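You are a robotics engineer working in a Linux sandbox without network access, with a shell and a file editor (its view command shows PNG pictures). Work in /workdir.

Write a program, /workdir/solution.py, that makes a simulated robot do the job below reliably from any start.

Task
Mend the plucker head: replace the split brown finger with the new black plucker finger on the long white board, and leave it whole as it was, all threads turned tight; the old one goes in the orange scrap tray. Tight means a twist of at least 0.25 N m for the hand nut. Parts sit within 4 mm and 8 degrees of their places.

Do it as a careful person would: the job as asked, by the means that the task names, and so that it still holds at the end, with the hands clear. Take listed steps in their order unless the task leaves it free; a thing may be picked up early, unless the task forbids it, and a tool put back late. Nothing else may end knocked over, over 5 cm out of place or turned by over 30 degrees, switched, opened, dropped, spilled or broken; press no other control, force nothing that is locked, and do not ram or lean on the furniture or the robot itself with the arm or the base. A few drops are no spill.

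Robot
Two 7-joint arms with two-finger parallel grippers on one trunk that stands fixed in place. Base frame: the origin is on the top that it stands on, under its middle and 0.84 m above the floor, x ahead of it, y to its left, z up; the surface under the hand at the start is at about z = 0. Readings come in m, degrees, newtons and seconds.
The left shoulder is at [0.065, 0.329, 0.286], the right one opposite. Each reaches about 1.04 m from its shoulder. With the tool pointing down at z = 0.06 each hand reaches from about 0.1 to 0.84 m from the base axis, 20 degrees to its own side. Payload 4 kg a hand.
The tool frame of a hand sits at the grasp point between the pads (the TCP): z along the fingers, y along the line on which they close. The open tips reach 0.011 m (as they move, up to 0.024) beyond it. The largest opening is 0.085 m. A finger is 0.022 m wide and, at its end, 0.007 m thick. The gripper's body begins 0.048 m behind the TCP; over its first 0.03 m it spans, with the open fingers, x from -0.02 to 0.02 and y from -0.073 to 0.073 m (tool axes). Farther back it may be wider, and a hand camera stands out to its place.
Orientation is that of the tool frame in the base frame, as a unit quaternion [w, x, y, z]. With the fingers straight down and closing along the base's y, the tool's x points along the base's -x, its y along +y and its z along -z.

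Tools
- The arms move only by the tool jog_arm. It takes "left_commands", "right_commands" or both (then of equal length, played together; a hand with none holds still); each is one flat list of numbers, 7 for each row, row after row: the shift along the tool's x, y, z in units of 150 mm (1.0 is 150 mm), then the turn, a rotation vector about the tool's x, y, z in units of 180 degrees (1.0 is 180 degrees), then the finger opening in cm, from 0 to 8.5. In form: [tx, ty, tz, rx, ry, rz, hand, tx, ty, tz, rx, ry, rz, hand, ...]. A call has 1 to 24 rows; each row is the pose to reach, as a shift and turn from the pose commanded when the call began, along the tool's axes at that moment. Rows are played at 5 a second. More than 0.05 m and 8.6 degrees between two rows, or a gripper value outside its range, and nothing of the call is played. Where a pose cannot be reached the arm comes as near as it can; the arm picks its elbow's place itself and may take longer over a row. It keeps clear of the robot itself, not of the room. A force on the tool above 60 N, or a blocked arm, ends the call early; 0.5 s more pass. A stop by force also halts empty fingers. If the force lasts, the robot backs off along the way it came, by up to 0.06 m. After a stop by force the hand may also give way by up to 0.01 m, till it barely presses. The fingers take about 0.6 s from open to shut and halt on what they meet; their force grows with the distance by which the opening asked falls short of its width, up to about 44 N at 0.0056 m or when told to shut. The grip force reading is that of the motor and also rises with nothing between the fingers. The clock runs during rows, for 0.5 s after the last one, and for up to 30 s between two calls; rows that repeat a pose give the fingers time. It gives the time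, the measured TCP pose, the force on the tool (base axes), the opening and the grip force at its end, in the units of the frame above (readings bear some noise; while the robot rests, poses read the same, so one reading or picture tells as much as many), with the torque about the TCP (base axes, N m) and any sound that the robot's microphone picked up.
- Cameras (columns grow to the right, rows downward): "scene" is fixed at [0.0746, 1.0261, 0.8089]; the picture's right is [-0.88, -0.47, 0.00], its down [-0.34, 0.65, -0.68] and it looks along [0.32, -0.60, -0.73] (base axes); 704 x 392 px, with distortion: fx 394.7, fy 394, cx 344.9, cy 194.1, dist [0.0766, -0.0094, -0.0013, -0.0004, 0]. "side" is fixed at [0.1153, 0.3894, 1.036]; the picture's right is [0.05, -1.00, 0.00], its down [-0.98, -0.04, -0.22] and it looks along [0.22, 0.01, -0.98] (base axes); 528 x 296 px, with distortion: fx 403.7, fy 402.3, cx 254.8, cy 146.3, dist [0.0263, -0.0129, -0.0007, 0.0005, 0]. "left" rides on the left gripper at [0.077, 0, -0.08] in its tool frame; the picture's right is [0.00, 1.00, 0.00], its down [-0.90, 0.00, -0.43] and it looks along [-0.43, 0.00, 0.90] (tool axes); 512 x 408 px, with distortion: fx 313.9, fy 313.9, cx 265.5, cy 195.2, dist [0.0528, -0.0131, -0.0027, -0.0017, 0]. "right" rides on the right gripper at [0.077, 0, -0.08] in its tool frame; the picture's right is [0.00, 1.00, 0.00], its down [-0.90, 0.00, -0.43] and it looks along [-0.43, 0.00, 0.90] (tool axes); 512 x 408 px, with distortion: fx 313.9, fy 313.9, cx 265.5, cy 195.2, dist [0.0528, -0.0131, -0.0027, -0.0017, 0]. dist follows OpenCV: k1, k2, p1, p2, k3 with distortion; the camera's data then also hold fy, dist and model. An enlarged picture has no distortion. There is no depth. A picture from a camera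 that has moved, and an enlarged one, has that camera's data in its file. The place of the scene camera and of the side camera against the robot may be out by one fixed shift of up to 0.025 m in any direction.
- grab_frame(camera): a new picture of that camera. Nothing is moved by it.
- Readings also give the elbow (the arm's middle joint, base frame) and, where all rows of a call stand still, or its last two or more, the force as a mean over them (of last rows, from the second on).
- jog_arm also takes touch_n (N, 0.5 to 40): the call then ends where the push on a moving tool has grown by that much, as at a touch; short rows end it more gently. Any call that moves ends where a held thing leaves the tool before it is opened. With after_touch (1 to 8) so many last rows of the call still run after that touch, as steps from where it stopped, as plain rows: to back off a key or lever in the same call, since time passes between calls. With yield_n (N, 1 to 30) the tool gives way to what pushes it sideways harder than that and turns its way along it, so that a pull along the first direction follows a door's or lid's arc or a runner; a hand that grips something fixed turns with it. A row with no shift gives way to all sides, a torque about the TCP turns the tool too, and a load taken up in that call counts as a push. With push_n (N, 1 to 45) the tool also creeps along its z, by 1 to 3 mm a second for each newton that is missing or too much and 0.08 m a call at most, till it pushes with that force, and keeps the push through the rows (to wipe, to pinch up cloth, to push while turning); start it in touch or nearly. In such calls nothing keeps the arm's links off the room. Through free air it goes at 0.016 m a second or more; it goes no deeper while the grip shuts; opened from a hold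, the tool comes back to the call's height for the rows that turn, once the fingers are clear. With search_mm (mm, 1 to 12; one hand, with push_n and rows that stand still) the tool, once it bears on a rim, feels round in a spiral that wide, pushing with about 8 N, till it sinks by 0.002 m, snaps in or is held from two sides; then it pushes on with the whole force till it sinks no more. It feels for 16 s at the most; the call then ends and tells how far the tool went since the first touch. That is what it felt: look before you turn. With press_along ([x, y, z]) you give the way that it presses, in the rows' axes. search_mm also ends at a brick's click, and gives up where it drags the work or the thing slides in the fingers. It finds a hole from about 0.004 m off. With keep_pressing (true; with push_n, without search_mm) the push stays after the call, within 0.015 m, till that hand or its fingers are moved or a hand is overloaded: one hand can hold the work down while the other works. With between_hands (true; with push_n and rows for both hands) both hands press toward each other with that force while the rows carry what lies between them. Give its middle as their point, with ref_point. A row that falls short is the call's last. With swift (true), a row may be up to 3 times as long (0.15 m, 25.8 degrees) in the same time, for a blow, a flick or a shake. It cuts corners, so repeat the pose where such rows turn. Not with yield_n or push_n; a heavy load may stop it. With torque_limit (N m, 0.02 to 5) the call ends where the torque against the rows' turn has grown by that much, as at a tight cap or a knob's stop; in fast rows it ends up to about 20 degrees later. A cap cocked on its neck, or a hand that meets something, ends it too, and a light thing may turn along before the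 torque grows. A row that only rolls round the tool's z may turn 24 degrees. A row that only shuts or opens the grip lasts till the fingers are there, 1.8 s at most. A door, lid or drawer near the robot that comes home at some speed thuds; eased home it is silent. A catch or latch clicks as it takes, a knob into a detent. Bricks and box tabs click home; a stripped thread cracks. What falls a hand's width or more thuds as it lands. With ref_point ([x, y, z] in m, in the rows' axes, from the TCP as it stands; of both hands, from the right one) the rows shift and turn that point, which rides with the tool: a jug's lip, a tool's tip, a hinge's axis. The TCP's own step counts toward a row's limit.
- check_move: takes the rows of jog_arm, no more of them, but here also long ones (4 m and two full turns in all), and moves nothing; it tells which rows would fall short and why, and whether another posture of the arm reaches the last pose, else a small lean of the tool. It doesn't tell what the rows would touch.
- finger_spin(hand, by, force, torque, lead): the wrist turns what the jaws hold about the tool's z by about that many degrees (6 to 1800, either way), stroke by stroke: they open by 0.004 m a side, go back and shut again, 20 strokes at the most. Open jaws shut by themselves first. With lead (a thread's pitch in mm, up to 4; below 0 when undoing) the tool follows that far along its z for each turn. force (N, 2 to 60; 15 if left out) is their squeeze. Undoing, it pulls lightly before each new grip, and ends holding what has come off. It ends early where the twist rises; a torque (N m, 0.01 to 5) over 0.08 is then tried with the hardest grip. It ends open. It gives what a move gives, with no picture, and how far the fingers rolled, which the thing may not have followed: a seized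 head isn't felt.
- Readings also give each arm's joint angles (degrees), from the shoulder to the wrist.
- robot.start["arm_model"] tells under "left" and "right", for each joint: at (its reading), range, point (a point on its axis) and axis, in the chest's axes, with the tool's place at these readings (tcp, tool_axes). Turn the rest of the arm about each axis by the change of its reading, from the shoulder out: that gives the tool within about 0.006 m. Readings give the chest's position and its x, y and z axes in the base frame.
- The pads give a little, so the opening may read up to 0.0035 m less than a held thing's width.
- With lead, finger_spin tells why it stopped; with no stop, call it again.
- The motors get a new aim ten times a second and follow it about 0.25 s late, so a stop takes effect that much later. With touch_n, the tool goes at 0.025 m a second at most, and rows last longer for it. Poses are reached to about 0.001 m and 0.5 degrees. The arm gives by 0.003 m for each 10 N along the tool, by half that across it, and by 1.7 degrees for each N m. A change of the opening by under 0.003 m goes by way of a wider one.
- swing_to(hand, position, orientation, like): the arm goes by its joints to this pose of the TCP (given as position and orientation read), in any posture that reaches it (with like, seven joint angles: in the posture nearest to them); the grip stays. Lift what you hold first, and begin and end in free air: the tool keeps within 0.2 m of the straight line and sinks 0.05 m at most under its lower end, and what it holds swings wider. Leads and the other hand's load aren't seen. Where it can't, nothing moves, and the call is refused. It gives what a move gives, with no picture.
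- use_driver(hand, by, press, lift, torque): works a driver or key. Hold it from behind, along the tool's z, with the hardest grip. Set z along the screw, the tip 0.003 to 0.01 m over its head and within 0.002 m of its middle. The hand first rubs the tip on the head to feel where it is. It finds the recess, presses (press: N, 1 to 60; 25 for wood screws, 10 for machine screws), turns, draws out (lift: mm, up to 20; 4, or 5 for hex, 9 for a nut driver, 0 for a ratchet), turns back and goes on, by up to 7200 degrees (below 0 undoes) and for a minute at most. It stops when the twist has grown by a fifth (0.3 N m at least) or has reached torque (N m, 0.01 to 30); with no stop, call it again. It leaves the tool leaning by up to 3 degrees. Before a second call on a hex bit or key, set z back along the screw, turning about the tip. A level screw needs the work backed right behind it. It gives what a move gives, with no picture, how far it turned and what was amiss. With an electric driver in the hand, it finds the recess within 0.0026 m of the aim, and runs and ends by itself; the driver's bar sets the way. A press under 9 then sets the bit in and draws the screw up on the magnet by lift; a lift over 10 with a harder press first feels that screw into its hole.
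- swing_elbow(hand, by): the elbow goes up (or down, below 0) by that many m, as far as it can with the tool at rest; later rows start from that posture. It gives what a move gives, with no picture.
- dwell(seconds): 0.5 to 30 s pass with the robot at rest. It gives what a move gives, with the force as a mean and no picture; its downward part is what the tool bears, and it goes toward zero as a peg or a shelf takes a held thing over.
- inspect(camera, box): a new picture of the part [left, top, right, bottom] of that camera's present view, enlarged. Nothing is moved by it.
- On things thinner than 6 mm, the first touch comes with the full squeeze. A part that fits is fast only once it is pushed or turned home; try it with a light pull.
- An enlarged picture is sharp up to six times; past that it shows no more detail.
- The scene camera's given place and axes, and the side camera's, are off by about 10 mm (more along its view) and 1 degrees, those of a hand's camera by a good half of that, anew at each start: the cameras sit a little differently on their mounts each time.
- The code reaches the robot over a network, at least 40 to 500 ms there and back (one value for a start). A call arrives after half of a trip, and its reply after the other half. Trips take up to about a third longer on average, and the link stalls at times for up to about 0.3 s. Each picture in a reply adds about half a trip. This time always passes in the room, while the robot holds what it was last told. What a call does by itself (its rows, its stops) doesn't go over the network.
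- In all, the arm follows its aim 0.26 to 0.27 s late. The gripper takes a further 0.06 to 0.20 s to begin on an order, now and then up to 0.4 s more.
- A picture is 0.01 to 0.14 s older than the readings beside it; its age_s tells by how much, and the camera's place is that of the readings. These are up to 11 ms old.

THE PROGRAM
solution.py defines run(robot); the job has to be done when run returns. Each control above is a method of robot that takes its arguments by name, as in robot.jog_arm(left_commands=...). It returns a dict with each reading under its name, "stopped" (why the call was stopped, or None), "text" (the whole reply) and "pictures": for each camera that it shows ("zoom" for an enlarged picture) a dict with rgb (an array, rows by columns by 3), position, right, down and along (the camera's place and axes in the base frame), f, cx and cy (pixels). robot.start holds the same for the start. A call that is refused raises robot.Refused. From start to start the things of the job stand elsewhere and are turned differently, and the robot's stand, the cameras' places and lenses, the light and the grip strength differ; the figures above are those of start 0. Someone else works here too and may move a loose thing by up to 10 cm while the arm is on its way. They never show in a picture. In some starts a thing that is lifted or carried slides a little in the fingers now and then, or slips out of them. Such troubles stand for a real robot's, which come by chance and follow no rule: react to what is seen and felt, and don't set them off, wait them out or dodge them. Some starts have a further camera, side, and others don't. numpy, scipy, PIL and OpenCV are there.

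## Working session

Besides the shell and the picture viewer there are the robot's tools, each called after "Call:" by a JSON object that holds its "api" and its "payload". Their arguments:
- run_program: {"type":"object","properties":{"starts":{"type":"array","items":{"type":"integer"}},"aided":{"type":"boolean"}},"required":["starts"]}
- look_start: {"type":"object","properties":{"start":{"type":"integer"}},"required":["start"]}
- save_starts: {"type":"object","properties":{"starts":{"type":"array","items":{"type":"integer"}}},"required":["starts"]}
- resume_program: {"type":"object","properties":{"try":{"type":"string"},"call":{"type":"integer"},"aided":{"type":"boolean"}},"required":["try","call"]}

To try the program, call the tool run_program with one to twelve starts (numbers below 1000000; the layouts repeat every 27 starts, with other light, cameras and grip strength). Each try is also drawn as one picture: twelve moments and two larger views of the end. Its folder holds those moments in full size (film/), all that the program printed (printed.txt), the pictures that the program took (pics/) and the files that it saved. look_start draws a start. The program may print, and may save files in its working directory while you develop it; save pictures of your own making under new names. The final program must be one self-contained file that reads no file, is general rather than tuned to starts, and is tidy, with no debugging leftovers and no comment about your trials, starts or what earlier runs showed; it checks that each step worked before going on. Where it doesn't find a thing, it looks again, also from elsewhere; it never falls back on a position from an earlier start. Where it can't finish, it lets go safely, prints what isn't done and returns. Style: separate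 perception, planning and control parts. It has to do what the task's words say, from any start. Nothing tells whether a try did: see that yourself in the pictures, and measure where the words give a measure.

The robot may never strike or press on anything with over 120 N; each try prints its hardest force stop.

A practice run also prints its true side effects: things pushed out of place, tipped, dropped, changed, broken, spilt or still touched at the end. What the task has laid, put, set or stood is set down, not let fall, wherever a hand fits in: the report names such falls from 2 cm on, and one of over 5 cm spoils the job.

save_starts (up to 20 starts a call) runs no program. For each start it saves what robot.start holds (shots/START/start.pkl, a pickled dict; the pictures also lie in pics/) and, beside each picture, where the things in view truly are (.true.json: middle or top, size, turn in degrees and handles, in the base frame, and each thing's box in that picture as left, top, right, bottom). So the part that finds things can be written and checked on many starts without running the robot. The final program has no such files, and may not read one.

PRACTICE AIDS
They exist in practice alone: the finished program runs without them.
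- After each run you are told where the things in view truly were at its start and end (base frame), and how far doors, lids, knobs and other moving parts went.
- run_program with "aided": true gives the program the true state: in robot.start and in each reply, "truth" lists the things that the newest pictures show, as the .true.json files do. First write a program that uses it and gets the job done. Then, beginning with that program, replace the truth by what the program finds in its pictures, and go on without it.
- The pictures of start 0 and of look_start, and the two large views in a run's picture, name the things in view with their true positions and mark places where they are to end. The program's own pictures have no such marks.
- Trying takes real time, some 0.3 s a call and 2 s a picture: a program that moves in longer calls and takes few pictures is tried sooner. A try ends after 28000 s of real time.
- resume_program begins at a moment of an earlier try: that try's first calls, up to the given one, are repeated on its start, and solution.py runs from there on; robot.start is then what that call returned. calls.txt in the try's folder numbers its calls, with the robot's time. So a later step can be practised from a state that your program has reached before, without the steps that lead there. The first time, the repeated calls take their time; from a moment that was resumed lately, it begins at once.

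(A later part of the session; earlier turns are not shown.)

```bash
cd /workdir && cat src/c_plan.py src/d_arm.py
```

```text
# ======================================================================================
# Planning: what to do next, where to hold a part, and ways that the arm can go
# ======================================================================================

JAW_GAP = 0.014             # how much wider than a part the jaws open
WIDE_OPEN = 0.085
HOME_JOINTS = np.array([0.0, -12, 0, 130, 0, 40, 0])
SPINS = range(0, 360, 15)
ASIDE, IN_PLACE = "aside", "in its place"


def next_step(bench):
    """The part to move next and where it goes, or None when the job is done."""
    if not (bench.in_tray(OLD) and bench.fitted(NEW)):
        if bench.fitted(NUT, above=0.03):
            return NUT, ASIDE
        if bench.lies_on(PLATE, HUB):
            return PLATE, ASIDE
        return (NEW if bench.in_tray(OLD) else OLD), IN_PLACE
    if not bench.fitted(PLATE):
        return (NUT, ASIDE) if bench.lies_on(NUT, HUB) or bench.lies_on(NUT, PLATE) else (PLATE, IN_PLACE)
    return None if bench.fitted(NUT) and bench.tight else (NUT, IN_PLACE)


def free_spins(part):
    """Turns about its own axis that make no difference to a part. The plate goes back as it was."""
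    return (0,) if part is PLATE else SPINS


def wrist_limit(y):
    """How far ahead the wrist may come: shelves overhang the back of the counter, deeper on the left."""
    return np.interp(y, [0.40, 0.46], [0.377, 0.345])


def rise_needed(points, obstacles, beside, above):
    """How far the points must go up to pass upright cylinders (x, y, radius, top) with these margins."""
    near = np.linalg.norm(points[:, None, :2] - obstacles[:, :2], axis=-1) < obstacles[:, 2] + beside
    return max((np.where(near, obstacles[:, 3], -1) + above - points[:, 2:]).max(), 0)


@dataclass
class Posture:
    stance: np.ndarray
    joints: np.ndarray


class ArmModel:
    """An arm's kinematics, to foresee how its joints will follow the tool."""

    def __init__(self, start, side):
        model = start["arm_model"][side]
        chest = Pose(np.array(start["chest position"]), np.array(start["chest axes"]).T)
        self.rest, self.range = np.array(model["at"]), np.array(model["range"])
        self.points, self.axes = chest.apply(model["point"]), np.array(model["axis"]) @ chest.R.T
        self.tool = chest @ Pose(np.array(model["tcp"]), Rotation.from_matrix(np.array(model["tool_axes"]).T).as_matrix())
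        self.shoulder, self.hand_length = self.points[1], np.linalg.norm(self.tool.p - self.points[5])

    def forward(self, joints):
        """The tool's pose, and a point on and the direction of each joint's axis."""
        link, points, axes = Pose(), [], []
        for point, axis, angle in zip(self.points, self.axes, joints - self.rest):
            points.append(link.apply(point))
            axes.append(link.R @ axis)
            turn = rotation(axis * angle)
            link = link @ Pose(point - turn @ point, turn)
        return link @ self.tool, np.array(points), np.array(axes)

    def wrist(self, tool):
        return tool.p - self.hand_length * tool.axis

    def outwards(self, place):
        return bearing(place - self.shoulder)

    def stance(self, tool):
        """The tool's stance with the wrist as little wound up as it can be."""
        return stance_of(tool, self.outwards(self.wrist(tool)))

    def reaches(self, tool):
        wrist = self.wrist(tool)
        return (tool.tilt > 123 and 0.253 < np.linalg.norm(wrist - self.shoulder) < 0.7
                and wrist[0] <= wrist_limit(wrist[1]))

    def follow(self, posture, waypoints):
        """The posture after going through the waypoints, or None if a joint or the shelf forbids it."""
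        stance, joints = posture.stance, posture.joints
        limits = np.maximum(self.range[:, 1] - 3, np.abs(joints) + 0.5)
        for waypoint in waypoints:
            for stance in blend(stance, waypoint, 0.015, 5):
                goal, before = pose_of(stance), joints
                for _ in range(2):
                    tool, points, axes = self.forward(joints)
                    slopes = np.hstack([np.cross(axes, tool.p - points), axes])
                    error = np.r_[goal.p - tool.p, cv2.Rodrigues(goal.R @ tool.R.T)[0].ravel()]
                    joints = joints + np.degrees(slopes @ np.linalg.solve(slopes.T @ slopes + 1e-4 * np.eye(6), error))
                wrist = self.wrist(goal)
                strained = (np.abs(joints) > limits).any() or np.abs(joints - before).max() > 20
                if strained or wrist[0] > wrist_limit(wrist[1]) + 0.006:
                    return None
        return Posture(stance, joints)


class Planner:
    """Chooses holds, places and ways from what is known of the bench."""

    def __init__(self, arm, bench):
        self.arm, self.bench = arm, bench
        self.missed = []    # tool poses at which a grasp has failed

    def obstacles(self, floor, but=()):
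        """Upright cylinders (x, y, radius, top) round the floor, the arm's column and the known things."""
        rows = [[0, 0, 10, floor], [*self.arm.shoulder[:2], 0.06, 0.2]]
        for shape, pose in self.bench.things(but):
            for piece in map(pose.apply, shape.pieces):
                middle = piece.mean(0)[:2]
                rows.append([*middle, np.linalg.norm(piece[:, :2] - middle, axis=1).max(), piece[:, 2].max()])
        if self.bench.tray:
            corners = np.array([(1, 1), (1, -1), (-1, -1), (-1, 1)]) * TRAY_SIZE / 2
            rim = np.linspace(corners, np.roll(corners, 1, 0), 12, endpoint=False).reshape(-1, 2)
            rows += [[x, y, 0.008, z] for x, y, z in self.bench.tray.apply(np.c_[rim, np.full(len(rim), TRAY_RIM)])]
        return np.array(rows)

    def clear(self, stances, body, but=()):
        """The stances, each raised till the body (points in the tool frame) is well clear of everything."""
        obstacles = self.obstacles(self.bench.level + 0.012, but)
        return [raised(stance, rise_needed(pose_of(stance).apply(body), obstacles, 0.018, 0.015)) for stance in stances]

    def route(self, posture, goal, body, but=()):
        """Waypoints through free air to the clear stance over the goal, and the posture there."""
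        start, goal = self.clear([posture.stance, goal], body, but)
        line = blend(start, goal, 0.015, 6)
        heights = np.array(self.clear(line, body, but))[:, 2]
        ways = [[start, goal]] if np.allclose(heights, line[:, 2]) else []
        for height in max(start[2], *heights) + np.array([0, 0.04, 0.09]):
            ways.append([start, raised(start, height - start[2]), raised(goal, height - goal[2]), goal])
        for way in ways:
            end = self.arm.follow(posture, way)
            if end:
                return way, end
        return None, None

    def viewpoints(self, mount, target, distance, turn, leans, aside=0.0):
        """Stances from which the camera sees the target, turned by so much from looking straight outwards."""
        for lean in leans:
            axes = tool_rotation(self.arm.outwards(target) + turn, lean)
            tool = Pose(target - axes @ mount.apply(distance * np.array([aside, -0.1, 1])), axes)
            wrist = self.arm.wrist(tool)
            tool.p[0] -= np.clip(wrist[0] + 0.004 - wrist_limit(wrist[1]), 0, 0.2 * distance)
            if self.arm.reaches(tool):
                yield self.arm.stance(tool)

    def holds(self, part, pose, grip, spins):
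        """Stances in which the hand can hold the part in this pose with this grip, the best first."""
        tools = [pose.spun(spin) @ grip.inverse() for spin in spins]
        tools = [tool for tool in tools if abs(tool.R[2, 1]) < 0.3 and self.arm.reaches(tool)]
        if not tools:
            return []
        floor = min(self.bench.level, max(part.lowest(pose), self.bench.level - BOARD_THICKNESS))
        obstacles, hand = self.obstacles(floor, but=[part]), hand_points(part.width + JAW_GAP)
        choices = []
        for tool in tools:
            stance, points = self.arm.stance(tool), tool.apply(hand)
            tightness = sum(rise_needed(points, obstacles, beside, 0.001) > 0 for beside in (0.002, 0.005, 0.009))
            wound = abs(stance[5] - self.arm.outwards(self.arm.wrist(tool)))
            if tightness < 3 and wound < 165:
                choices.append((tightness + wound / 90 + 6 * abs(tool.R[2, 1]), stance))
        return [stance for _, stance in sorted(choices, key=lambda pair: pair[0])]

    def reach_down(self, posture, stances, body, but=()):
        """The posture in the first of these stances that the arm can come down into."""
        for stance in islice(stances, 8):
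            above = self.route(posture, stance, body, but)[1]
            end = above and self.arm.follow(above, [stance])
            if end:
                return end
        return None

    def placing(self, posture, part, grip, goals):
        """The posture that holds the gripped part in the first of the goals that can be reached."""
        stances = (stance for goal in goals for stance in self.holds(part, goal, grip, free_spins(part))[:4])
        return self.reach_down(posture, stances, self.body(part.width, part, grip), but=[part])

    def grasping(self, posture, part, goals, slant):
        """A stance in which to grasp the part so that it can then be brought to one of the goals."""
        pose = self.bench.parts[part]
        for grip in part.grips(slant):
            stances = [stance for stance in self.holds(part, pose, grip, SPINS)
                       if not any(np.abs((stance - other) / [0.008, 0.008, 0.008, 12, 12, 25]).max() < 1
                                  for other in self.missed)]
            if stances and any(self.holds(part, goal, grip, SPINS) for goal in goals):
                grasp = self.reach_down(posture, stances, self.body(part.width + JAW_GAP))
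                if grasp and self.placing(grasp, part, pose_of(grasp.stance).inverse() @ pose, goals):
                    return grasp.stance
        return None

    @staticmethod
    def body(width, part=None, grip=None):
        """Points on the hand and on what it holds, in the tool frame."""
        return np.vstack([hand_points(width)] + ([grip.apply(part.points)] if part else []))

    def spots(self, part):
        """Free places on the board to set a part down, the best first. The roomiest is kept for the plate."""
        places = np.c_[self.bench.room[:, :2], np.full(len(self.bench.room), self.bench.level)]
        known = self.obstacles(0, but=[part])[1:]
        apart = (np.linalg.norm(places[:, None, :2] - known[:, :2], axis=-1) - known[:, 2]).min(1)
        room = np.minimum(self.bench.room[:, 2], apart)
        reach = np.linalg.norm((places - self.arm.shoulder)[:, :2], axis=1)
        usable = (reach > 0.25) & (reach < 0.55) & (places[:, 0] < wrist_limit(places[:, 1]) - 0.01)
        if part is PLATE:
            usable &= (apart > part.radius + 0.006) & (room > 0.7 * part.radius)
            merit = room.clip(0, 0.12) - 0.1 * np.linalg.norm(places - self.bench.hub.p, axis=1)
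        else:
            if self.bench.lies_on(PLATE, HUB):
                kept = places[np.argmax(room * usable)]
                room = np.minimum(room, np.linalg.norm(places - kept, axis=1) - PLATE.radius)
            usable &= room > 0.035
            merit = room.clip(0, 0.065) - 0.1 * np.linalg.norm(places - self.bench.hub.p, axis=1)
        chosen = []
        for place in places[usable][np.argsort(-merit[usable])]:
            if len(chosen) < 5 and all(level_distance(place, other) > 0.04 for other in chosen):
                chosen.append(place)
        return chosen

    def places(self, part):
        """Poses in which the part is where the job wants it. The split finger goes in as flat as it can."""
        if part is not OLD:
            return [self.bench.seat(part)]
        floor = self.bench.tray.p + TRAY_FLOOR * UP
        return [OLD.resting(floor, attitude(tilt, self.bench.tray.spin + way))
                for tilt in (OLD.lying, 55, 40, 0) for way in (0, 180, 45, 135, 225, 315, 90, 270)]

    def upright_rests(self, part):
        return [part.resting(spot, attitude(0, self.bench.hub.spin)) for spot in self.spots(part)]

    def lying_rests(self, part):
        """Poses on its side from which the part can be taken up again and stood upright."""
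        if part is PLATE:
            return []
        grips = list(part.grips(55))[-2 * len(part.backs):]
        poses = [part.resting(spot, attitude(part.lying, way))
                 for spot in self.spots(part)[:3] for way in range(0, 360, 30)]
        return [pose for pose in poses if any(self.holds(part, pose, grip, (0, 180)) for grip in grips)]


# ======================================================================================
# Control: moving the arm, and the things it does by feel
# ======================================================================================

MOST_ROWS = 24
TIGHTENING_TORQUE = 0.45    # N m; the job asks for at least 0.25


class Arm:
    """One arm, moved in stances of the base frame."""

    def __init__(self, robot, side):
        self.robot, self.side, self.reading = robot, side, robot.start
        self.model = ArmModel(robot.start, side)
        self.opening = min(self.width, WIDE_OPEN)
        self.load = None    # the part that should be in the jaws

    def _read(self, name):
        return np.array(self.reading[f"{self.side}_{name}"])

    @property
    def width(self):
        return float(self._read("gripper_width"))

    @property
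    def tool(self):
        w, x, y, z = self._read("orientation")
        return Pose(self._read("position"), Rotation.from_quat([x, y, z, w]).as_matrix())

    @property
    def joints(self):
        return self._read("joint angles")

    @property
    def stance(self):
        joints, outwards = self.joints, bearing(self.model.wrist(self.tool) - self.model.shoulder)
        return stance_of(self.tool, outwards - joints[6] - joints[4] * np.cos(np.radians(joints[5])))

    @property
    def posture(self):
        return Posture(self.stance, self.joints)

    def picture(self):
        return self.robot.grab_frame(camera=self.side)["pictures"][self.side]["rgb"]

    def _call(self, tool, **arguments):
        """Use one of the robot's tools; returns why it stopped early, if it did."""
        try:
            self.reading = getattr(self.robot, tool)(**arguments)
        except self.robot.Refused as refusal:
            raise Setback(f"{tool} was refused: {refusal}") from refusal
        stopped = self.reading["stopped"] or ""
        if self.load and (self.width < 0.6 * self.load.width or "left the tool" in stopped):
            part, self.load = self.load, None
            raise Setback(f"the {part.name} slipped out of the jaws")
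        return stopped

    def _play(self, stances, **options):
        here, rows = self.tool.inverse(), []
        for stance in stances:
            row = here @ pose_of(stance)
            rows += [*row.p / 0.15, *rotation_vector(row.R) / 180, 100 * self.opening]
        return self._call("jog_arm", **{f"{self.side}_commands": [float(number) for number in rows]}, **options)

    def move(self, goal, step=0.035, **limits):
        """Go straight to the stance. With a limit on force or torque, returns whether that ended the move."""
        while True:
            stances = blend(self.stance, goal, step)
            stopped = self._play(stances[:MOST_ROWS], **limits)
            if stopped and limits and "blocked" not in stopped:
                return True
            if stopped or np.linalg.norm(self.tool.p - stances[:MOST_ROWS][-1][:3]) > 0.012:
                raise Setback(stopped or "the arm fell short")
            if len(stances) <= MOST_ROWS:
                return False

    def settle(self, goal):
        """Take out the small error that a move leaves."""
        for _ in range(3):
            if np.linalg.norm(goal[:3] - self.tool.p) > 0.0008:
                self.move(self.stance + 0.85 * (goal - self.stance))

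    def feel(self, height, force):
        """Go slowly up or down to the height; returns whether something was met on the way."""
        return self.move(raised(self.stance, height - self.tool.p[2]), step=0.004, touch_n=force)

    def grip(self, opening):
        self.opening = opening
        self._play([self.stance])

    def let_go(self):
        self.load = None
        self.grip(min(self.width + JAW_GAP, WIDE_OPEN))

    def swing(self, tool, joints):
        x, y, z, w = Rotation.from_matrix(tool.R).as_quat().tolist()
        stopped = self._call("swing_to", hand=self.side, position=tool.p.tolist(), orientation=[w, x, y, z],
                             like=joints.tolist())
        if stopped:
            raise Setback(stopped)

    def _downwards(self):
        return (self.tool.R.T @ -UP).tolist()

    def feel_for_hole(self):
        """Press the held part down and circle with it till it sinks in."""
        self._play([self.stance] * 2, push_n=8, search_mm=4, press_along=self._downwards())

    def held_fast(self):
        """Whether what the jaws hold resists a light pull."""
        return self.move(raised(self.stance, 0.006), step=0.0015, touch_n=7)

    def _spin(self, by, **options):
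        """Turn the nut along its thread, stroke by stroke; the jaws are open afterwards unless it came off."""
        self.load = None
        stopped = self._call("finger_spin", hand=self.side, by=by, lead=float(np.sign(by)) * 1000 * THREAD_PITCH,
                             force=25, **options)
        self.opening = 0.0 if "still held" in stopped else self.width
        return stopped

    def unscrew(self, seat_height):
        """Undo the nut between the shut jaws till it comes away. seat_height is the TCP's when it is tight."""
        for _ in range(7):
            if not self.held_fast():
                return
            loose = self.tool.p[2] > seat_height + 0.003
            self._spin(-1800, **({"torque": 0.3} if loose else {}))
            self.grip(0)
            self.load = NUT
        raise Setback("the nut does not come off")

    def start_thread(self):
        """Turn the held nut on the stud's end, pressing lightly, till its thread has caught."""
        for _ in range(3):
            start = self.stance
            for _ in range(2):
                self._play(blend(self.stance, self.stance - [0, 0, 0, 0, 0, 90], 1), push_n=5, torque_limit=0.3)
            if self.held_fast():
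                return
            self.feel(start[2] - 0.002, 3)
            self.let_go()
            self.move(start)
            self.grip(0)
            self.load = NUT
        raise Setback("the nut's thread does not catch")

    def tighten(self):
        """Run the nut down till the twist has risen to the tightening torque."""
        for _ in range(7):
            if "rose to the torque" in self._spin(1800, torque=TIGHTENING_TORQUE):
                return
        raise Setback("the nut does not come tight")
```

```bash
cd /workdir && cat src/e_job.py; cat suffix.py; cat build.sh; cat sub.py
```

```text
# ======================================================================================
# The job: look, choose a step, do it, and look again
# ======================================================================================

MOST_STEPS = 30


class Job:
    def __init__(self, robot):
        self.robot, self.arm, self.bench = robot, Arm(robot, "left"), Bench()
        self.camera = Camera(robot.start["pictures"]["left"], self.arm.tool)
        self.planner = Planner(self.arm.model, self.bench)
        self.grip = None        # pose of the held part in the tool frame
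        self.last_seen = {}     # where to look first for a part whose pose is not known

    # ---- Getting about

    def body(self):
        return self.planner.body(max(self.arm.width, self.arm.opening), self.arm.load, self.grip)

    def travel(self, stances):
        """Go through free air to the first of the stances that can be reached, or clear above it."""
        for stance in stances:
            way = self.planner.route(self.arm.posture, stance, self.body())[0]
            if way:
                for waypoint in way:
                    if waypoint is way[-1] or np.abs((waypoint - self.arm.stance) / [1, 1, 1, 500, 500, 500]).max() > 0.004:
                        self.arm.move(waypoint)
                return True
        return False

    def go_home(self):
        """Rise, draw back from the shelf and unwind the arm."""
        arm = self.arm
        if arm.tool.p[2] < 0.21:
            arm.move(raised(arm.stance, 0.22 - arm.tool.p[2]))
        ahead = arm.model.wrist(arm.tool)[0] - 0.31
        if ahead > 0.015:
            arm.move(arm.stance - [min(ahead, 0.06), 0, 0, 0, 0, 0])
        if np.abs(arm.joints - HOME_JOINTS).max() > 5:
            arm.swing(arm.model.forward(HOME_JOINTS)[0], HOME_JOINTS)

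    def park_idle_arm(self):
        """Draw the right hand back to its own side."""
        idle = Arm(self.robot, "right")
        idle.move(np.r_[0.30, min(idle.tool.p[1], -0.22), max(idle.tool.p[2], 0.33), idle.stance[3:]])

    # ---- Looking

    def look(self):
        return View(self.camera, self.arm.picture(), self.arm.tool, self.arm.width)

    def look_at(self, target, distance, angles):
        """Views of the target, one for each (turn, leans, aside) that the arm can reach."""
        if not self.arm.load:
            self.arm.opening = WIDE_OPEN
        return [self.look() for angle in angles
                if self.travel(self.planner.viewpoints(self.camera.mount, target, distance, *angle))]

    def look_closely(self, target, distance=0.22):
        """Two views of the target from its two sides."""
        return self.look_at(target, distance, [(0, (8, 20, 32, 44, -8, -20), aside) for aside in (-0.25, 0.25)])

    def look_over_bench(self, wide=False):
        """Views along the board; wide ones take in the counter before and behind it."""
        self.go_home()
        targets = [(0.38, y) for y in (0.12, 0.33, 0.54, 0.75)]
        if wide:
            targets = [(0.5, y) for y in (0.05, 0.3, 0.55, 0.8)] + [(0.24, y) for y in (0.8, 0.55, 0.3, 0.05)]
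        return [view for x, y in targets for view in self.look_at(
            np.array([x, y, 0]), 0.36, [(-0.6 * self.planner.arm.outwards([x, y, 0]), (24, 10, 36, 0), 0)])]

    def survey(self):
        """Look over the bench for the tray, for free room, and for parts that are not where they were."""
        views = self.look_over_bench()
        self.bench.tray = find_tray(views, self.bench) or self.bench.tray
        self.bench.room = measure_room(views, self.bench.level)
        for part, pose in list(self.bench.parts.items()):
            if not self.bench.lies_on(part, HUB) and not self.bench.in_tray(part):
                if match(part, pose, [Sight(view, part.colour, self.bench.things(but=[part])) for view in views]) < 0.4:
                    self.forget(part)
        return views

    def find_head(self):
        """Find the whole head and its split finger, and fit the camera's mount on the way."""
        for wide in (False, True):
            views = self.look_over_bench(wide)
            head = find_whole_head(views, self.bench.level)
            if head is not None:
                break
        else:
            raise Setback("the plucker head is not in sight")
        angles = [(-80, (-12, 0), 0), (-40, (15,), 0), (0, (0, 10), 0), (40, (15,), 0), (80, (-12, 0), 0)]
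        close = self.look_at(head + PLATE.seat * UP, 0.25, angles)
        head = calibrate(self.camera, views + close, head)
        hub = find_hub(close, self.bench, Pose(head), covered=True)
        if hub is None:
            raise Setback("the head's fingers are not in sight")
        self.bench.hub = hub.spun(45 * np.argmax(read_sockets(close, hub, covered=True)[1]))
        self.bench.parts.update({part: self.bench.seat(part) for part in (OLD, PLATE, NUT)})
        self.bench.tray = find_tray(views, self.bench)
        self.bench.room = measure_room(views, self.bench.level)
        return views

    def check_head(self):
        """Look at the head again: where it stands, that its sound fingers are in, and what is on it."""
        bench = self.bench
        self.go_home()
        views = self.look_closely(bench.hub.p + 0.05 * UP, 0.25)
        covered = bench.lies_on(PLATE, HUB)
        hub = find_hub(views, bench, bench.hub, covered)
        if hub is None:
            raise Setback("the head is not where it was")
        shift = hub @ bench.hub.inverse()
        on_head = [part for part in (PLATE, NUT, OLD, NEW) if bench.lies_on(part, HUB)]
        bench.hub = hub
        bench.parts.update({part: shift @ bench.parts[part] for part in on_head})
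        for part in on_head:
            hidden = covered and part in (OLD, NEW) and bench.fitted(part)
            if not hidden and not self.spot(part, views, bench.parts[part]):
                self.forget(part)
            if bench.fitted(part):
                bench.parts[part] = bench.seat(part)
        if read_sockets(views, hub, covered)[0][1:].min() < 0.3:
            raise Setback("a sound finger is not to be seen in its socket")

    def forget(self, part):
        self.last_seen[part] = self.bench.parts.pop(part)

    def spot(self, part, views, expected):
        """Note the part's pose if the views show it; returns that pose."""
        found = find_part(part, views, self.bench, expected)
        if found:
            self.bench.parts[part] = nut_way_up(found[0], views, expected) if part is NUT else found[0]
            return self.bench.parts[part]
        return None

    def locate(self, part, views=None):
        """Find a part exactly: where it was last, else in the views given or all over the bench."""
        def guesses():
            if part in self.last_seen:
                yield self.last_seen[part]
            for wide in (False, True):
                seen = views if views and not wide else self.look_over_bench(wide)
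                yield from find_part(part, seen, self.bench)[:3]

        if part in self.bench.parts:
            self.forget(part)
        for guess in guesses():
            for _ in range(2):
                close = self.look_closely(guess.p, 0.2 + 0.6 * part.radius)
                if part is OLD:
                    self.bench.tray = find_tray(close, self.bench) or self.bench.tray
                pose = self.spot(part, close, guess) if len(close) > 1 else None
                if pose is None:
                    break
                if level_distance(pose.p, guess.p) < 0.04:
                    return
                self.forget(part)
                guess = pose
        raise Setback(f"the {part.name} is not to be found")

    def look_at_grip(self):
        self.grip = check_grip(self.arm.load, self.grip, self.look(), self.bench) or self.grip

    # ---- Handling

    def grasp(self, part, stance):
        """Come down over the part, make sure that it is still there, and shut the jaws on it."""
        arm, pose = self.arm, self.bench.parts[part]
        arm.opening = part.width + JAW_GAP
        if not self.travel([stance]):
            raise Setback(f"there is no way to the {part.name}")
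        arm.settle(raised(stance, arm.tool.p[2] - stance[2]))
        if match(part, pose, [Sight(self.look(), part.colour, self.bench.things(but=[part]))]) < 0.45:
            raise Setback(f"the {part.name} is not where it was")
        self.planner.missed.append(stance)
        if not arm.feel(stance[2], 3):
            arm.settle(stance)
        elif arm.tool.p[2] < stance[2] + 0.004:
            arm.settle(raised(stance, arm.tool.p[2] + 0.0015 - stance[2]))
        else:
            raise Setback(f"the hand met something on its way down to the {part.name}")
        arm.grip(0)
        if abs(arm.width - part.width) > 0.005:
            raise Setback(f"the jaws did not close on the {part.name} as they should")
        self.planner.missed.pop()
        self.grip = arm.tool.inverse() @ pose
        self.grip.p[1] = 0
        arm.load = part
        self.forget(part)

    def lift(self, entry):
        """Raise the held part clear of everything, with care for as far as it slides in its seat."""
        if entry and self.arm.feel(self.arm.tool.p[2] + entry, 10):
            part = self.arm.load
            self.arm.let_go()
            raise Setback(f"the {part.name} is stuck")
        self.travel([self.arm.stance])
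        self.look_at_grip()

    def bring(self, goals):
        """Carry the held part till it is clear above the first goal that can be reached; returns the stance there."""
        end = self.planner.placing(self.arm.posture, self.arm.load, self.grip, goals)
        if end is None or not self.travel([end.stance]):
            raise Setback(f"there is no way to set the {self.arm.load.name} down")
        return end.stance

    def release(self):
        part = self.arm.load
        self.last_seen[part] = self.arm.tool @ self.grip
        self.arm.let_go()
        self.bench.parts[part] = self.last_seen[part]
        self.travel([self.arm.stance])

    def set_down(self, goals):
        """Lower the held part till it touches, and let go of it."""
        stance = self.bring(goals)
        if not self.arm.feel(stance[2] - 0.025, 3):
            raise Setback(f"the {self.arm.load.name} did not come to rest")
        self.release()

    def insert(self, entry, depth):
        """Slide the held part down towards its seat till only `depth` is left of the way."""
        arm, part = self.arm, self.arm.load
        for _ in range(3):
            self.bring([self.bench.seat(part)])
            self.look_at_grip()
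            if part is NUT:
                self.grip = Pose(self.grip.p, FINGERS_DOWN) if self.grip.tilt > 172 else self.grip
            stance = self.bring([self.bench.seat(part)])
            arm.settle(raised(stance, entry + 0.006))
            met = arm.feel(stance[2] + depth - 0.008, 4)
            if met and arm.tool.p[2] > stance[2] + depth + 0.003:
                arm.feel_for_hole()
            if met and arm.tool.p[2] < stance[2] + depth + 0.004:
                return
            self.lift(stance[2] + entry + 0.004 - arm.tool.p[2])
        raise Setback(f"the {part.name} does not go in")

    def seat_held_part(self):
        """Put the held part where the job wants it."""
        part = self.arm.load
        if part is OLD:
            views = self.look_at(self.bench.tray.p, 0.3, [(0, (8, 20, 0), 0)])
            self.bench.tray = find_tray(views, self.bench) or self.bench.tray
            self.set_down(self.planner.places(OLD))
        elif part is NUT:
            self.insert(part.entry, THREAD_LENGTH)
            self.arm.start_thread()
            self.tighten_nut()
        else:
            self.insert(part.entry, 0)
            self.release()

    def tighten_nut(self):
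        self.arm.tighten()
        self.bench.tight = True
        self.bench.parts[NUT] = self.bench.seat(NUT)
        self.travel([self.arm.stance])

    def move_part(self, part, where):
        """Take a part to where it should go, or else to a rest from which the next hold will get it there."""
        bench, planner = self.bench, self.planner
        on_stud, on_head = part is NUT and bench.fitted(NUT, above=0.02), bench.lies_on(part, HUB)
        choices = [(planner.places, {NUT: 0, OLD: 180}.get(part, 35))] if where is IN_PLACE else []
        for goals_of, slant in choices + [(planner.upright_rests, 60), (planner.lying_rests, 180)]:
            stance = planner.grasping(self.arm.posture, part, goals_of(part), 0 if on_stud else slant)
            if stance is not None:
                break
        else:
            planner.missed.clear()
            if part is NUT and bench.fitted(PLATE) and not on_stud:
                return self.move_part(PLATE, ASIDE)
            raise Setback(f"there is no way to take hold of the {part.name}")
        self.grasp(part, stance)
        if on_stud:
            bench.tight = False
            if where is IN_PLACE and self.arm.held_fast():
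                return self.tighten_nut()
            self.arm.unscrew((bench.seat(NUT) @ self.grip.inverse()).p[2])
        self.lift(part.entry if on_head else 0)
        if goals_of == planner.places:
            self.seat_held_part()
        else:
            self.set_down(goals_of(part))

    # ---- The whole

    def recover(self):
        """After a setback: set down what is still held, and get the hand clear."""
        if self.arm.load:
            try:
                part = self.arm.load
                self.set_down(self.planner.upright_rests(part) + self.planner.lying_rests(part))
            except Setback:
                if self.arm.load:
                    self.arm.feel(self.bench.level, 3)
                    self.release()
        else:
            self.arm.let_go()
        self.go_home()

    def take_stock(self, part):
        """Bring what is known up to date after this part was handled."""
        views = None
        if self.bench.hub is None:
            views = self.find_head()
        elif part is None or part is NUT and self.bench.fitted(PLATE) and not self.bench.fitted(NEW):
            views = self.survey()
        if part in self.bench.parts and not self.bench.lies_on(part, HUB):
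            self.locate(part)
        self.check_head()
        for other in (PLATE, NUT, NEW, OLD):
            if other not in self.bench.parts:
                self.locate(other, views)
        if self.bench.tray is None:
            self.bench.tray = find_tray(self.look_over_bench(wide=True), self.bench)
            if self.bench.tray is None:
                raise Setback("the scrap tray is not in sight")

    def undone(self):
        """What the job still lacks."""
        bench = self.bench
        if bench.hub is None or bench.tray is None:
            return ["the head and the tray are not both found"]
        return [text for done, text in ((bench.in_tray(OLD), "the split finger is not in the tray"),
                                        (bench.fitted(NEW), "the new finger is not fitted"),
                                        (bench.fitted(PLATE), "the plate is not on"),
                                        (bench.fitted(NUT) and bench.tight, "the nut is not tight")) if not done]

    def run(self):
        self.park_idle_arm()
        part, trouble = None, False
        for _ in range(MOST_STEPS):
            try:
                if trouble:
                    self.recover()
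                self.take_stock(None if trouble else part)
                trouble, step = False, next_step(self.bench)
                if step is None:
                    break
                part, where = step
                print(f"Putting the {part.name} {where}.")
                if not self.bench.lies_on(part, HUB):
                    self.locate(part)
                self.move_part(part, where)
            except Setback as setback:
                print(f"Setback: {setback}.")
                trouble = True
        try:
            self.recover()
        except Setback as setback:
            print(f"The hand could not be drawn clear: {setback}.")
        lacking = self.undone()
        print("Not done: " + "; ".join(lacking) + "." if lacking else "The plucker head is mended.")


def run(robot):
    Job(robot).run()


# ---------------------------------------------------------------- development only
import pickle, time, traceback, functools
np.set_printoptions(suppress=True, precision=1, linewidth=250)
LOG = open('log.txt', 'w'); SHOTS = open('shots.pkl', 'wb'); DEV = dict(n=0, depth=0, truth=None, setbacks=0, calls=0)
NAMES = {'split brown finger': OLD, 'black plucker finger': NEW, 'hand nut': NUT, 'finger plate': PLATE, 'plucker hub': HUB}
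def log(*a): print(' ' * DEV['depth'], *a, file=LOG); LOG.flush()
def fmt(x):
    if isinstance(x, Pose): return f'<{x.p*1000} t{x.tilt:.1f}>{bearing(x.axis):.0f} s{x.spin:.0f}>'
    if isinstance(x, Shape): return x.name
    if isinstance(x, np.ndarray): return str(np.r_[x[:3] * 1000, x[3:]])
    if isinstance(x, (list, tuple)): return '[' + ', '.join(fmt(i) for i in x[:3]) + (f' ..{len(x)}]' if len(x) > 3 else ']')
    if isinstance(x, View): return f'v{x.n}'
    if isinstance(x, float): return f'{x:.4f}'
    return str(x)[:40]
def true(part, near=None):
    c = [t for t in DEV['truth'] or [] if NAMES.get(t['name']) is part and 'centre' in t]
    if part is NEW:
        ring = [np.array([.37, .33]) + 0.068 * heading(22.5 + 45 * k)[:2] for k in range(8) if k != 3]
        c = [t for t in c if min(np.hypot(*(np.array(t['centre'][:2]) - r)) for r in ring) > 0.008 or t['centre'][2] > 0.07]
    return [(t['centre'], t['tilt'], t['yaw']) for t in c]
_call0 = Arm._call
def _call(self, tool, **a):
    DEV['calls'] += 1
    try: return _call0(self, tool, **a)
    finally:
        r = self.reading; k = self.side
        rows = len(a.get(k + '_commands', [])) // 7
        log('#%d' % DEV['calls'], tool, rows or '', {x: y for x, y in a.items() if x in ('touch_n', 'push_n', 'search_mm', 'by', 'torque', 'torque_limit')} or '', 't', r['t'], fmt(self.stance), 'w', self.width, 'F', r[k + '_ft_force'], 'J', self.joints.round().astype(int), (r['stopped'] or '')[:90])
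Arm._call = _call
def picture(self):
    DEV['calls'] += 1
    r = self.robot.grab_frame(camera=self.side); DEV['truth'] = r.get('truth'); DEV['pic'] = r['pictures'][self.side]
    return DEV['pic']['rgb']
Arm.picture = picture
_look0 = Job.look
def look(self):
    v = _look0(self); v.n = DEV['n']; DEV['n'] += 1; b = self.bench; pr = lambda p: p and (p.p, p.R)
    pickle.dump(dict(n=v.n, pic=DEV['pic'], p=v.tool.p, R=v.tool.R, w=self.arm.width, truth=DEV['truth'], mount=pr(self.camera.mount), hub=pr(b.hub), tray=pr(b.tray),
                     parts={k.name: pr(p) for k, p in b.parts.items()}, load=self.arm.load and self.arm.load.name, grip=pr(self.grip)), SHOTS); SHOTS.flush()
    log('#%d' % DEV['calls'], 'LOOK', v.n); return v
Job.look = look
def traced(owner, name, after=None):
    f = getattr(owner, name) if owner else globals()[name]
    @functools.wraps(f)
    def g(*a, **k):
        args = [x for x in a if not isinstance(x, (Job, Arm, Planner, Bench, Camera))]
        if owner in (Job, Arm): log('>', name, *map(fmt, args))
        DEV['depth'] += 1; t = time.time()
        try: out = f(*a, **k)
        except Setback as e:
            log('SETBACK', e); raise
        finally: DEV['depth'] -= 1
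        if owner not in (Job, Arm): log('=', name, *map(fmt, args), '->', fmt(out.stance if isinstance(out, Posture) else out), f'({time.time() - t:.1f}s)')
        if after: after(out, *a)
        return out
    setattr(owner, name, g) if owner else globals().__setitem__(name, g)
def fit_log(out, part, views, bench, *a):
    log('  TRUE', true(part), 'match', [round(match(part, p, [Sight(v, part.colour, bench.things(but=[part])) for v in views]), 2) for p in out])
def grip_log(out, part, grip, view, bench): log('  TRUE', true(part), 'was', fmt(view.tool @ grip), 'now', out and fmt(view.tool @ out))
for n in 'go_home survey find_head check_head locate grasp lift bring release set_down insert move_part recover take_stock'.split(): traced(Job, n)
for n in 'unscrew start_thread tighten feel_for_hole'.split(): traced(Arm, n)
for n in 'find_whole_head calibrate find_tray nut_way_up read_sockets'.split(): traced(None, n)
traced(None, 'find_hub', lambda *a: log('  TRUE', true(HUB)))
traced(None, 'find_part', fit_log); traced(None, 'check_grip', grip_log)
traced(Planner, 'grasping')
_recover0 = Job.recover
class Enough(Exception): pass
def recover(self):
    DEV['setbacks'] += 1
    if DEV['setbacks'] > MOST_SETBACKS: raise Enough
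    _recover0(self)
Job.recover = recover
MOST_SETBACKS = 3
_run0 = run
def run(robot):
    try: _run0(robot)
    except Enough: print('ENOUGH')
    except Exception:
        log(traceback.format_exc()); print(traceback.format_exc()[-500:])
#!/bin/bash
cd /workdir; cat src/[a-e]_*.py "$@" > solution.py; python3 -m py_compile solution.py && wc -l solution.py
def sub(f,a,b,n=1):
    f={'A':'src/a_base.py','B':'src/b_view.py','P':'src/c_plan.py','D':'src/d_arm.py','J':'src/e_job.py'}.get(f,f)
    s=open(f).read(); assert s.count(a)>=1,(f,a); assert n==0 or s.count(a)==1,('many',f,a); open(f,'w').write(s.replace(a,b))
```

```bash
cd /workdir && cat dev.py; cat fake.py; cat tmp/f3.py; cat show.py; cat widths.py; ls; ls runs | tail -30
```

```text
import pickle,glob,sys,time
for f in sorted(glob.glob('/workdir/src/[a-e]_*.py')): exec(compile(open(f).read(),f,'exec'))
np.set_printoptions(suppress=True,precision=2,linewidth=200)
def mkcam(d):
    return Camera(d['pic'],Pose(d['p'],d['R']))
def mkview(cam,d):
    return View(cam,d['pic']['rgb'],Pose(d['p'],d['R']),d.get('w',0.085))
def draw(v,items,scale=1):
    im=np.clip(v.image*200,0,255).astype(np.uint8); im=cv2.resize(im,None,fx=scale,fy=scale,interpolation=cv2.INTER_CUBIC)
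    for pieces,col in items:
        for pc in pieces: cv2.polylines(im,[np.round(((v.outline(pc)+0.5)*scale-0.5)*8).astype(np.int32)],True,col,1,cv2.LINE_AA,3)
    return im
def pcs(shape,pose): return [pose.apply(p) for p in list(shape.pieces)+list(shape.holes)]
def classimg(v):
    im=np.full((*v.camera.size,3),170,np.uint8)
    for k,c in dict(bare=(255,255,255),finger=(0,150,0),black=(0,0,0),blue=(0,0,255),red=(255,0,0),brown=(120,80,0),orange=(255,160,0)).items(): im[v.classes[k]]=c
    im[v.classes['brown']&v.classes['black']]=(200,0,200)
    im[~v.open]=im[~v.open]//2+np.array([0,100,100],np.uint8)
    return im
def sheet(ims,c,name='tmp/a.png'):
    ims=[cv2.resize(i,ims[0].shape[1::-1]) for i in ims]
    while len(ims)%c: ims.append(ims[0]*0)
    cv2.imwrite(name,np.vstack([np.hstack(ims[i:i+c]) for i in range(0,len(ims),c)])[:,:,::-1])
NAMES={'split brown finger':OLD,'black plucker finger':NEW,'hand nut':NUT,'finger plate':PLATE,'plucker hub':HUB}
def truth_of(tr,part):
    c=[t for t in tr if NAMES.get(t['name']) is part]
    if part is NEW:
        hub=np.array([0.37,0.33]); ring=[hub+0.068*heading(22.5+45*k)[:2] for k in range(8) if k!=3]
        c=[t for t in c if min(np.hypot(*(np.array(t['centre'][:2])-r)) for r in ring)>0.012]
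    return c[0] if c else None
BYNAME={p.name:p for p in (OLD,NEW,NUT,PLATE)}
def load(run):
    out=[]
    with open(glob.glob(f'/workdir/runs/{run}/shots.pkl')[0],'rb') as f:
        while True:
            try: out.append(pickle.load(f))
            except EOFError: return out
def views_of(S,idx,mount_from=None):
    cam=mkcam(S[0]); cam.mount=Pose(*S[max(idx) if mount_from is None else mount_from]['mount'])
    return [mkview(cam,S[i]) for i in idx]
def bench_of(d):
    pp=lambda x: x and Pose(*x)
    return Bench(hub=pp(d['hub']),tray=pp(d['tray']),parts={BYNAME[k]:pp(v) for k,v in d['parts'].items()})
"""Kinematic stand-in for the robot, for logic tests. exec after dev.py."""
import copy
COL={'blue':(60,90,150),'red':(170,55,50),'black':(28,28,30),'brown':(95,70,45),'steel':(150,150,152),'finger':(28,28,30)}
def inside(shape,pose,pts,slack=0.0):
    q=pose.inverse().apply(pts); out=np.zeros(len(q),bool)
    for c in shape.copies:
        r=np.hypot(q[:,0]-c[0],q[:,1]-c[1])
        for z0,r0,z1,r1 in shape.sections:
            out|=(q[:,2]>z0+slack)&(q[:,2]<z1-slack)&(r<np.interp(q[:,2],[z0,z1],[r0,r1])-slack)
    r=np.hypot(q[:,0],q[:,1]); rs=np.min([np.hypot(q[:,0]-s[0],q[:,1]-s[1]) for s in SOCKETS],0)
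    if shape is PLATE: out&=(rs>0.0115)&(r>0.009)
    if shape is NUT: out&=r>0.009
    if shape is HUB: out&=~((rs<0.0105)&(q[:,2]>0.0148))
    return out
def dense(shape):
    P=[]
    for c in shape.copies:
        for z0,r0,z1,r1 in shape.sections:
            for f in np.linspace(0,1,4): P.append(circle(r0+(r1-r0)*f,z0+(z1-z0)*f,c,12 if r0<0.05 else 32))
    return np.vstack(P)
class Fake:
    class Refused(Exception): pass
    def __init__(s,start=0,spare=None,hook=None,verbose=False):
        d=pickle.load(open(f'/workdir/shots/{start}/start.pkl','rb')); s.start=d; s.hook=hook; s.verbose=verbose
        s.rng=np.random.default_rng(start)
        d['pictures']['left']['dist']=np.zeros(5)
        s.model=ArmModel(d,'left'); s.joints=np.array(d['left_joint angles']); s.tool=s.model.forward(s.joints)[0]
        w,x,y,z=d['left_orientation']; t0=Pose(np.array(d['left_position']),Rotation.from_quat([x,y,z,w]).as_matrix())
        s.cam=Camera(d['pictures']['left'],t0); s.cam.mount=s.cam.mount.nudged(np.r_[s.rng.normal(0,.003,3),s.rng.normal(0,.3,3)])
        s.w=0.085; s.t=0; s.right={k:v for k,v in d.items() if k.startswith('right')}
        s.world=Bench(hub=Pose(np.array([.37,.33,.014]),attitude(0,157.5)),tray=Pose(np.array([.34,.77,.014]),attitude(0,90)))
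        s.world.parts={p:s.world.seat(p) for p in (OLD,PLATE,NUT)}; s.world.parts[NEW]=spare or Pose(np.array([.299,.186,.049]))
        s.held=None; s.grip=None; s.turns=6.0; s.warn=[]; s.pics=0; s.calls=0; s.ring=fingers_in(range(1,8),False)
        s.D={p:dense(p) for p in (OLD,NEW,NUT,PLATE,HUB,s.ring)}; s.last=None
    def note(s,m):
        if m not in s.warn: s.warn.append(m); print('   !!',round(s.t),m,s.tool.p)
    def ground(s,pts):
        h=np.where((pts[:,0]>.18)&(pts[:,0]<.48)&(pts[:,1]>.03)&(pts[:,1]<.91),.014,0.)
        q=np.abs(s.world.tray.inverse().apply(pts)[:,:2])-TRAY_SIZE/2; m=q.max(1)
        return np.where(m<-0.004,.018,np.where(m<0,.048,h))
    def statics(s): return [(p,q) for p,q in s.world.parts.items() if p is not s.held]+[(HUB,s.world.hub),(s.ring,s.world.hub)]
    def contact(s,tool):
        hp=tool.apply(hand_points(s.w))
        if (hp[:,2]<s.ground(hp)).any(): return 'hand-ground'
        for p,q in s.statics():
            if inside(p,q,hp,0.0003).any(): return 'hand-'+p.name
        if s.held:
            pose=tool@s.grip; pts=pose.apply(s.D[s.held])
            if s.held is NUT and s.turns>0 and abs(pose.p[2]-s.world.parts[NUT].p[2])>0.0005: return 'thread'
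            if s.held is NUT and s.turns<=0 and level_distance(pose.p,s.world.hub.p)<0.003 and 0.09<pose.p[2]<0.1088: return 'thread start'
            if (pts[:,2]<s.ground(pts)-0.0003).any(): return 'part-ground'
            for p,q in s.statics():
                if inside(p,q,pts,0.0004).any() or inside(s.held,pose,q.apply(s.D[p]),0.0004).any(): return 'part-'+p.name
        return None
    def reading(s,stopped=None):
        x,y,z,w=Rotation.from_matrix(s.tool.R).as_quat(); s.calls+=1
        return {**s.right,'t':s.t,'stopped':stopped,'left_position':s.tool.p.round(4).tolist(),'left_orientation':[w,x,y,z],'left_gripper_width':s.w,'left_joint angles':s.joints.tolist(),'left_ft_force':[0,0,0]}
    def ik(s,goal):
        j=s.joints
        for _ in range(3):
            tool,points,axes=s.model.forward(j); sl=np.hstack([np.cross(axes,tool.p-points),axes])
            e=np.r_[goal.p-tool.p,cv2.Rodrigues(goal.R@tool.R.T)[0].ravel()]
            j=j+np.degrees(sl@np.linalg.solve(sl.T@sl+1e-4*np.eye(6),e))
            j=np.clip(j,*s.model.range.T)
        return j
    def set_jaws(s,w):
        if s.held and w>s.held.width+0.001:
            p=s.held; pose=s.world.parts[p]; s.held=None
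            if p is NUT and s.turns>0: pass
            elif p in (NEW,OLD,PLATE) and s.world.fitted(p): s.world.parts[p]=s.world.seat(p)
            elif pose.tilt>10 and pose.tilt<170:
                pts=pose.p[None]; s.world.parts[p]=p.resting(np.r_[pose.p[:2],s.ground(pts)[0]],attitude(p.lying,bearing(pose.axis)))
                if abs(pose.tilt-p.lying)>10: print('   topples from',round(pose.tilt))
        if not s.held and w<s.w:
            for p,q in s.world.parts.items():
                g=s.tool.inverse()@q; c=g.apply(p.pinch*UP)
                if w<p.width<=s.w+1e-4 and abs(c[0])<0.012 and abs(c[1])<s.w/2-p.width/2+0.002 and -0.01<c[2]<0.028:
                    if abs(c[1])>0.003: s.note(f'grasp off by {c[1]:.4f}')
                    g.p[1]=0; s.held,s.grip=p,g; break
        s.w=s.held.width if s.held else w
    def drop(s,pose):
        p=s.held; s.held=None; s.world.parts[p]=pose; s.w=0.0
        print('   -- dropped',p.name,pose.p,round(pose.tilt))
    def jog_arm(s,left_commands=None,right_commands=None,**o):
        if right_commands is not None:
            r=np.array(right_commands).reshape(-1,7)[-1]; s.right['right_position']=(np.array(s.right['right_position'])+np.diag([-1,1,-1])@r[:3]*.15).tolist(); return s.reading()
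        rows=np.array(left_commands).reshape(-1,7); assert 1<=len(rows)<=24
        prev=np.zeros(7)
        for r in rows:
            if np.linalg.norm(r[:3]-prev[:3])*.15>0.05 or np.linalg.norm(rotation_vector(rotation(r[3:6]*180)@rotation(prev[3:6]*180).T))>8.6 or not 0<=r[6]<=8.5: raise s.Refused(f'row too long {r} {prev}')
            prev=r
        base=s.tool; prev=np.zeros(7); s.t+=0.7; s.set_jaws(rows[0,6]/100); before=s.contact(s.tool)
        for r in rows:
            s.t+=0.2; n=max(1,int(np.ceil(np.linalg.norm(r[:3]-prev[:3])*.15/(0.0006 if 'touch_n' in o else 0.012))))
            for f in np.linspace(0,1,n+1)[1:]:
                x=prev+(r-prev)*f; goal=base@Pose(x[:3]*.15,rotation(x[3:6]*180))
                j=s.ik(goal); tool=s.model.forward(j)[0]; c=s.contact(tool)
                if c and c!=before and not ('push_n' in o):
                    if 'touch_n' in o:
                        if s.verbose: print('   touch',c,s.tool.p)
                        return s.reading('the force on the tool changed by as much as was asked')
                    s.note('hit '+c)
                if s.held is NUT and 'push_n' in o and level_distance(s.world.parts[NUT].p,s.world.hub.p)<0.003 and s.world.parts[NUT].tilt<8:
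                    s.turns+=max(0,rotation_vector(s.tool.R.T@tool.R)[2])/360
                s.joints,s.tool=j,tool
                wr=s.model.wrist(tool)
                if wr[0]>(0.385 if wr[1]<0.5 else 0.356): s.note('shelf')
                if s.held and not (s.held is NUT and s.turns>0): s.world.parts[s.held]=s.tool@s.grip
                if s.hook and s.hook(s): return s.reading('the held thing left the tool')
            prev=r
        return s.reading()
    def swing_to(s,hand,position,orientation,like):
        s.joints=np.array(like); s.tool=s.model.forward(s.joints)[0]; s.t+=4
        if s.held: s.world.parts[s.held]=s.tool@s.grip
        return s.reading()
    def swing_elbow(s,hand,by): return s.reading()
    def finger_spin(s,hand,by,lead,force,torque=None):
        if not s.held: s.set_jaws(0)
        if s.held is not NUT: s.w=0.02; return s.reading('the grip shut on nothing')
        s.t+=60; new=np.clip(s.turns+np.sign(by)*2.1,0,6); dz=-(new-s.turns)*.0015; s.turns=new
        for k in range(10):
            s.joints=s.ik(Pose(s.tool.p+UP*dz/10,rotation(UP*np.sign(by)*-0.1*(170-abs(s.joints[6])*0-np.sign(by)*s.joints[6]))@s.tool.R)); s.tool=s.model.forward(s.joints)[0]
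        s.world.parts[NUT]=Pose(s.world.seat(NUT).p+UP*(6-new)*.0015,(s.tool@s.grip).R); s.grip=s.tool.inverse()@s.world.parts[NUT]
        if new==0: return s.reading('it has come off its thread and is still held')
        s.held=None; s.w=0.062
        return s.reading('the twist at the wrist rose to the torque asked for' if new==6 else None)
    def grab_frame(s,camera):
        s.pics+=1; s.t+=0.3
        v=View.__new__(View); v.camera=s.cam; v.eye=s.tool@s.cam.mount
        im=np.full((816,1024,3),110,np.uint8)
        def fill(pts,col,tgt=im):
            if (((pts-v.eye.p)@v.eye.R)[:,2]>0.012).all(): cv2.fillConvexPoly(tgt,np.round((v.outline(pts)*2+0.5)*8).astype(np.int32),col,cv2.LINE_8,3)
        for y in np.arange(.03,.90,.04): fill(np.array([(a,b,.014) for a in (.18,.48) for b in (y,y+.04)]),(200,200,200))
        fill(s.world.tray.apply([(a*.082,b*.062,z) for a in(-1,1) for b in(-1,1) for z in (0,.034)]),(205,110,40))
        fill(circle(.012,.02,(.37,.17)),(120,120,120))
        fill(circle(.09,0,(.62,.3),48),COL['blue']); fill(circle(.02,0,(.62,.3)),COL['red'])
        items=[]
        for p,q in list(s.world.parts.items())+[(HUB,s.world.hub),(s.ring,s.world.hub)]:
            for c in p.copies:
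                for z0,r0,z1,r1 in p.sections:
                    zs=np.linspace(z0,z1,max(2,int((z1-z0)/.004)+1)) if r0<.05 else [z0,z1]
                    for a,b in zip(zs[:-1],zs[1:]):
                        pts=q.apply(np.vstack([circle(np.interp(z,[z0,z1],[r0,r1]),z,c,48 if r0>.05 else 20) for z in (a,b)]))
                        items.append((pts[:,2].mean(),pts,COL[p.colour],[q.apply(h) for h in p.holes] if r0>.05 else []))
            if p is NUT:
                for e in (-1,1):
                    if e*q.axis@(v.eye.p-q.apply(e*.011*UP))>0: items.append((q.p[2]+.0112,q.apply(circle(.005 if e>0 else .009,e*.011)),(170,140,70),[]))
        for pc in jaw_pieces(s.w)[:2]: items.append((1,s.tool.apply(pc),(30,30,30),[]))
        for _,pts,col,holes in sorted(items,key=lambda i:i[0]):
            if holes:
                m=np.zeros(im.shape[:2],np.uint8); fill(pts,1,m)
                for h in holes: fill(h,0,m)
                im[m>0]=col
            else: fill(pts,col)
        im=cv2.resize(im,(512,408),interpolation=cv2.INTER_AREA); s.last=im
        return {'pictures':{'left':{'rgb':im}}}
    def verdict(s):
        w=s.world; return dict(ok=bool(w.in_tray(OLD) and w.fitted(NEW) and w.fitted(PLATE) and w.fitted(NUT) and s.turns==6),t=round(s.t),calls=s.calls,pics=s.pics,warn=s.warn)
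exec(open('dev.py').read()); exec(open('fake.py').read())
MOST_STEPS=12
L={0:(.299,.186),1:(.477,.182),3:(.414,.153),5:(.429,.091),7:(.229,.341),9:(.286,.132),14:(.451,.205),17:(.455,.112),19:(.417,.468),20:(.247,.202),22:(.218,.397),25:(.219,.318),26:(.273,.454),11:(.537,.167),18:(.538,.183)}
for k in map(int,sys.argv[1:]):
    sp=NEW.resting(np.r_[L[k],0],attitude(98,0)) if k in (11,18) else Pose(np.r_[L[k],.049])
    print('-----',k); t=time.time(); r=Fake(k,sp); run(r); print(r.verdict(),round(time.time()-t))
exec(open('dev.py').read())
# show.py run i,j,k [run i,j ...] ; flags: -c classes
args=[a for a in sys.argv[1:] if a[0]!='-']; ims=[]
for run,idx in zip(args[::2],args[1::2]):
    S=load(run)
    for i in map(int,idx.split(',')):
        v=views_of(S,[i])[0]; b=bench_of(S[i]); it=[(pcs(s,p),(0,255,0)) for s,p in b.things()] if '-n' not in sys.argv else []
        if S[i]['load'] and '-n' not in sys.argv: it.append((pcs(BYNAME[S[i]['load']],v.tool@Pose(*S[i]['grip'])),(255,255,0)))
        im=draw(v,it); cv2.putText(im,f'{run} {i}',(4,14),0,0.45,(255,0,255),1); ims.append(im)
        if '-c' in sys.argv: ims.append(classimg(v))
sheet(ims,min(4,len(ims)) if len(ims)!=6 and len(ims)!=9 else 3)
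import sys,re,glob
for f in sorted(glob.glob(f'runs/{sys.argv[1]}/log.txt')):
    print(f); cur=None
    for l in open(f):
        m=re.search(r'> grasp (\w+ \w+)',l)
        if m: cur=[m.group(1)]; on=False
        if cur and '> lift' in l and not on: on=True; cur.append(last)
        m=re.search(r' w ([0-9.]+) F',l)
        if m:
            last=round(float(m.group(1))*1000,1)
            if cur and on and (len(cur)<2 or abs(cur[-1]-last)>0.15): cur.append(last)
        if cur and ('> release' in l or 'slipped' in l or '> start_thread' in l): print('   ',cur,'SLIP' if 'slipped' in l else ''); cur=None
__pycache__
build.sh
dev.py
ex.py
fake.py
kin.py
lib0.py
lib1.py
mont.py
old
ov.py
pics
runs
shots
show.py
solution.py
src
start0
sub.py
suffix.py
summ.py
tile.py
tmp
widths.py
009_start1
009_start5
010_start0
010_start1
010_start13
010_start2
010_start3
010_start5
010_start7
010_start9
011_start0
012_start0
012_start15
012_start23
012_start4
012_start6
012_start8
013_start15
015_start0
015_start1
015_start11
015_start19
015_start25
015_start7
016_start0
016_start1
016_start11
016_start19
016_start25
016_start7
```

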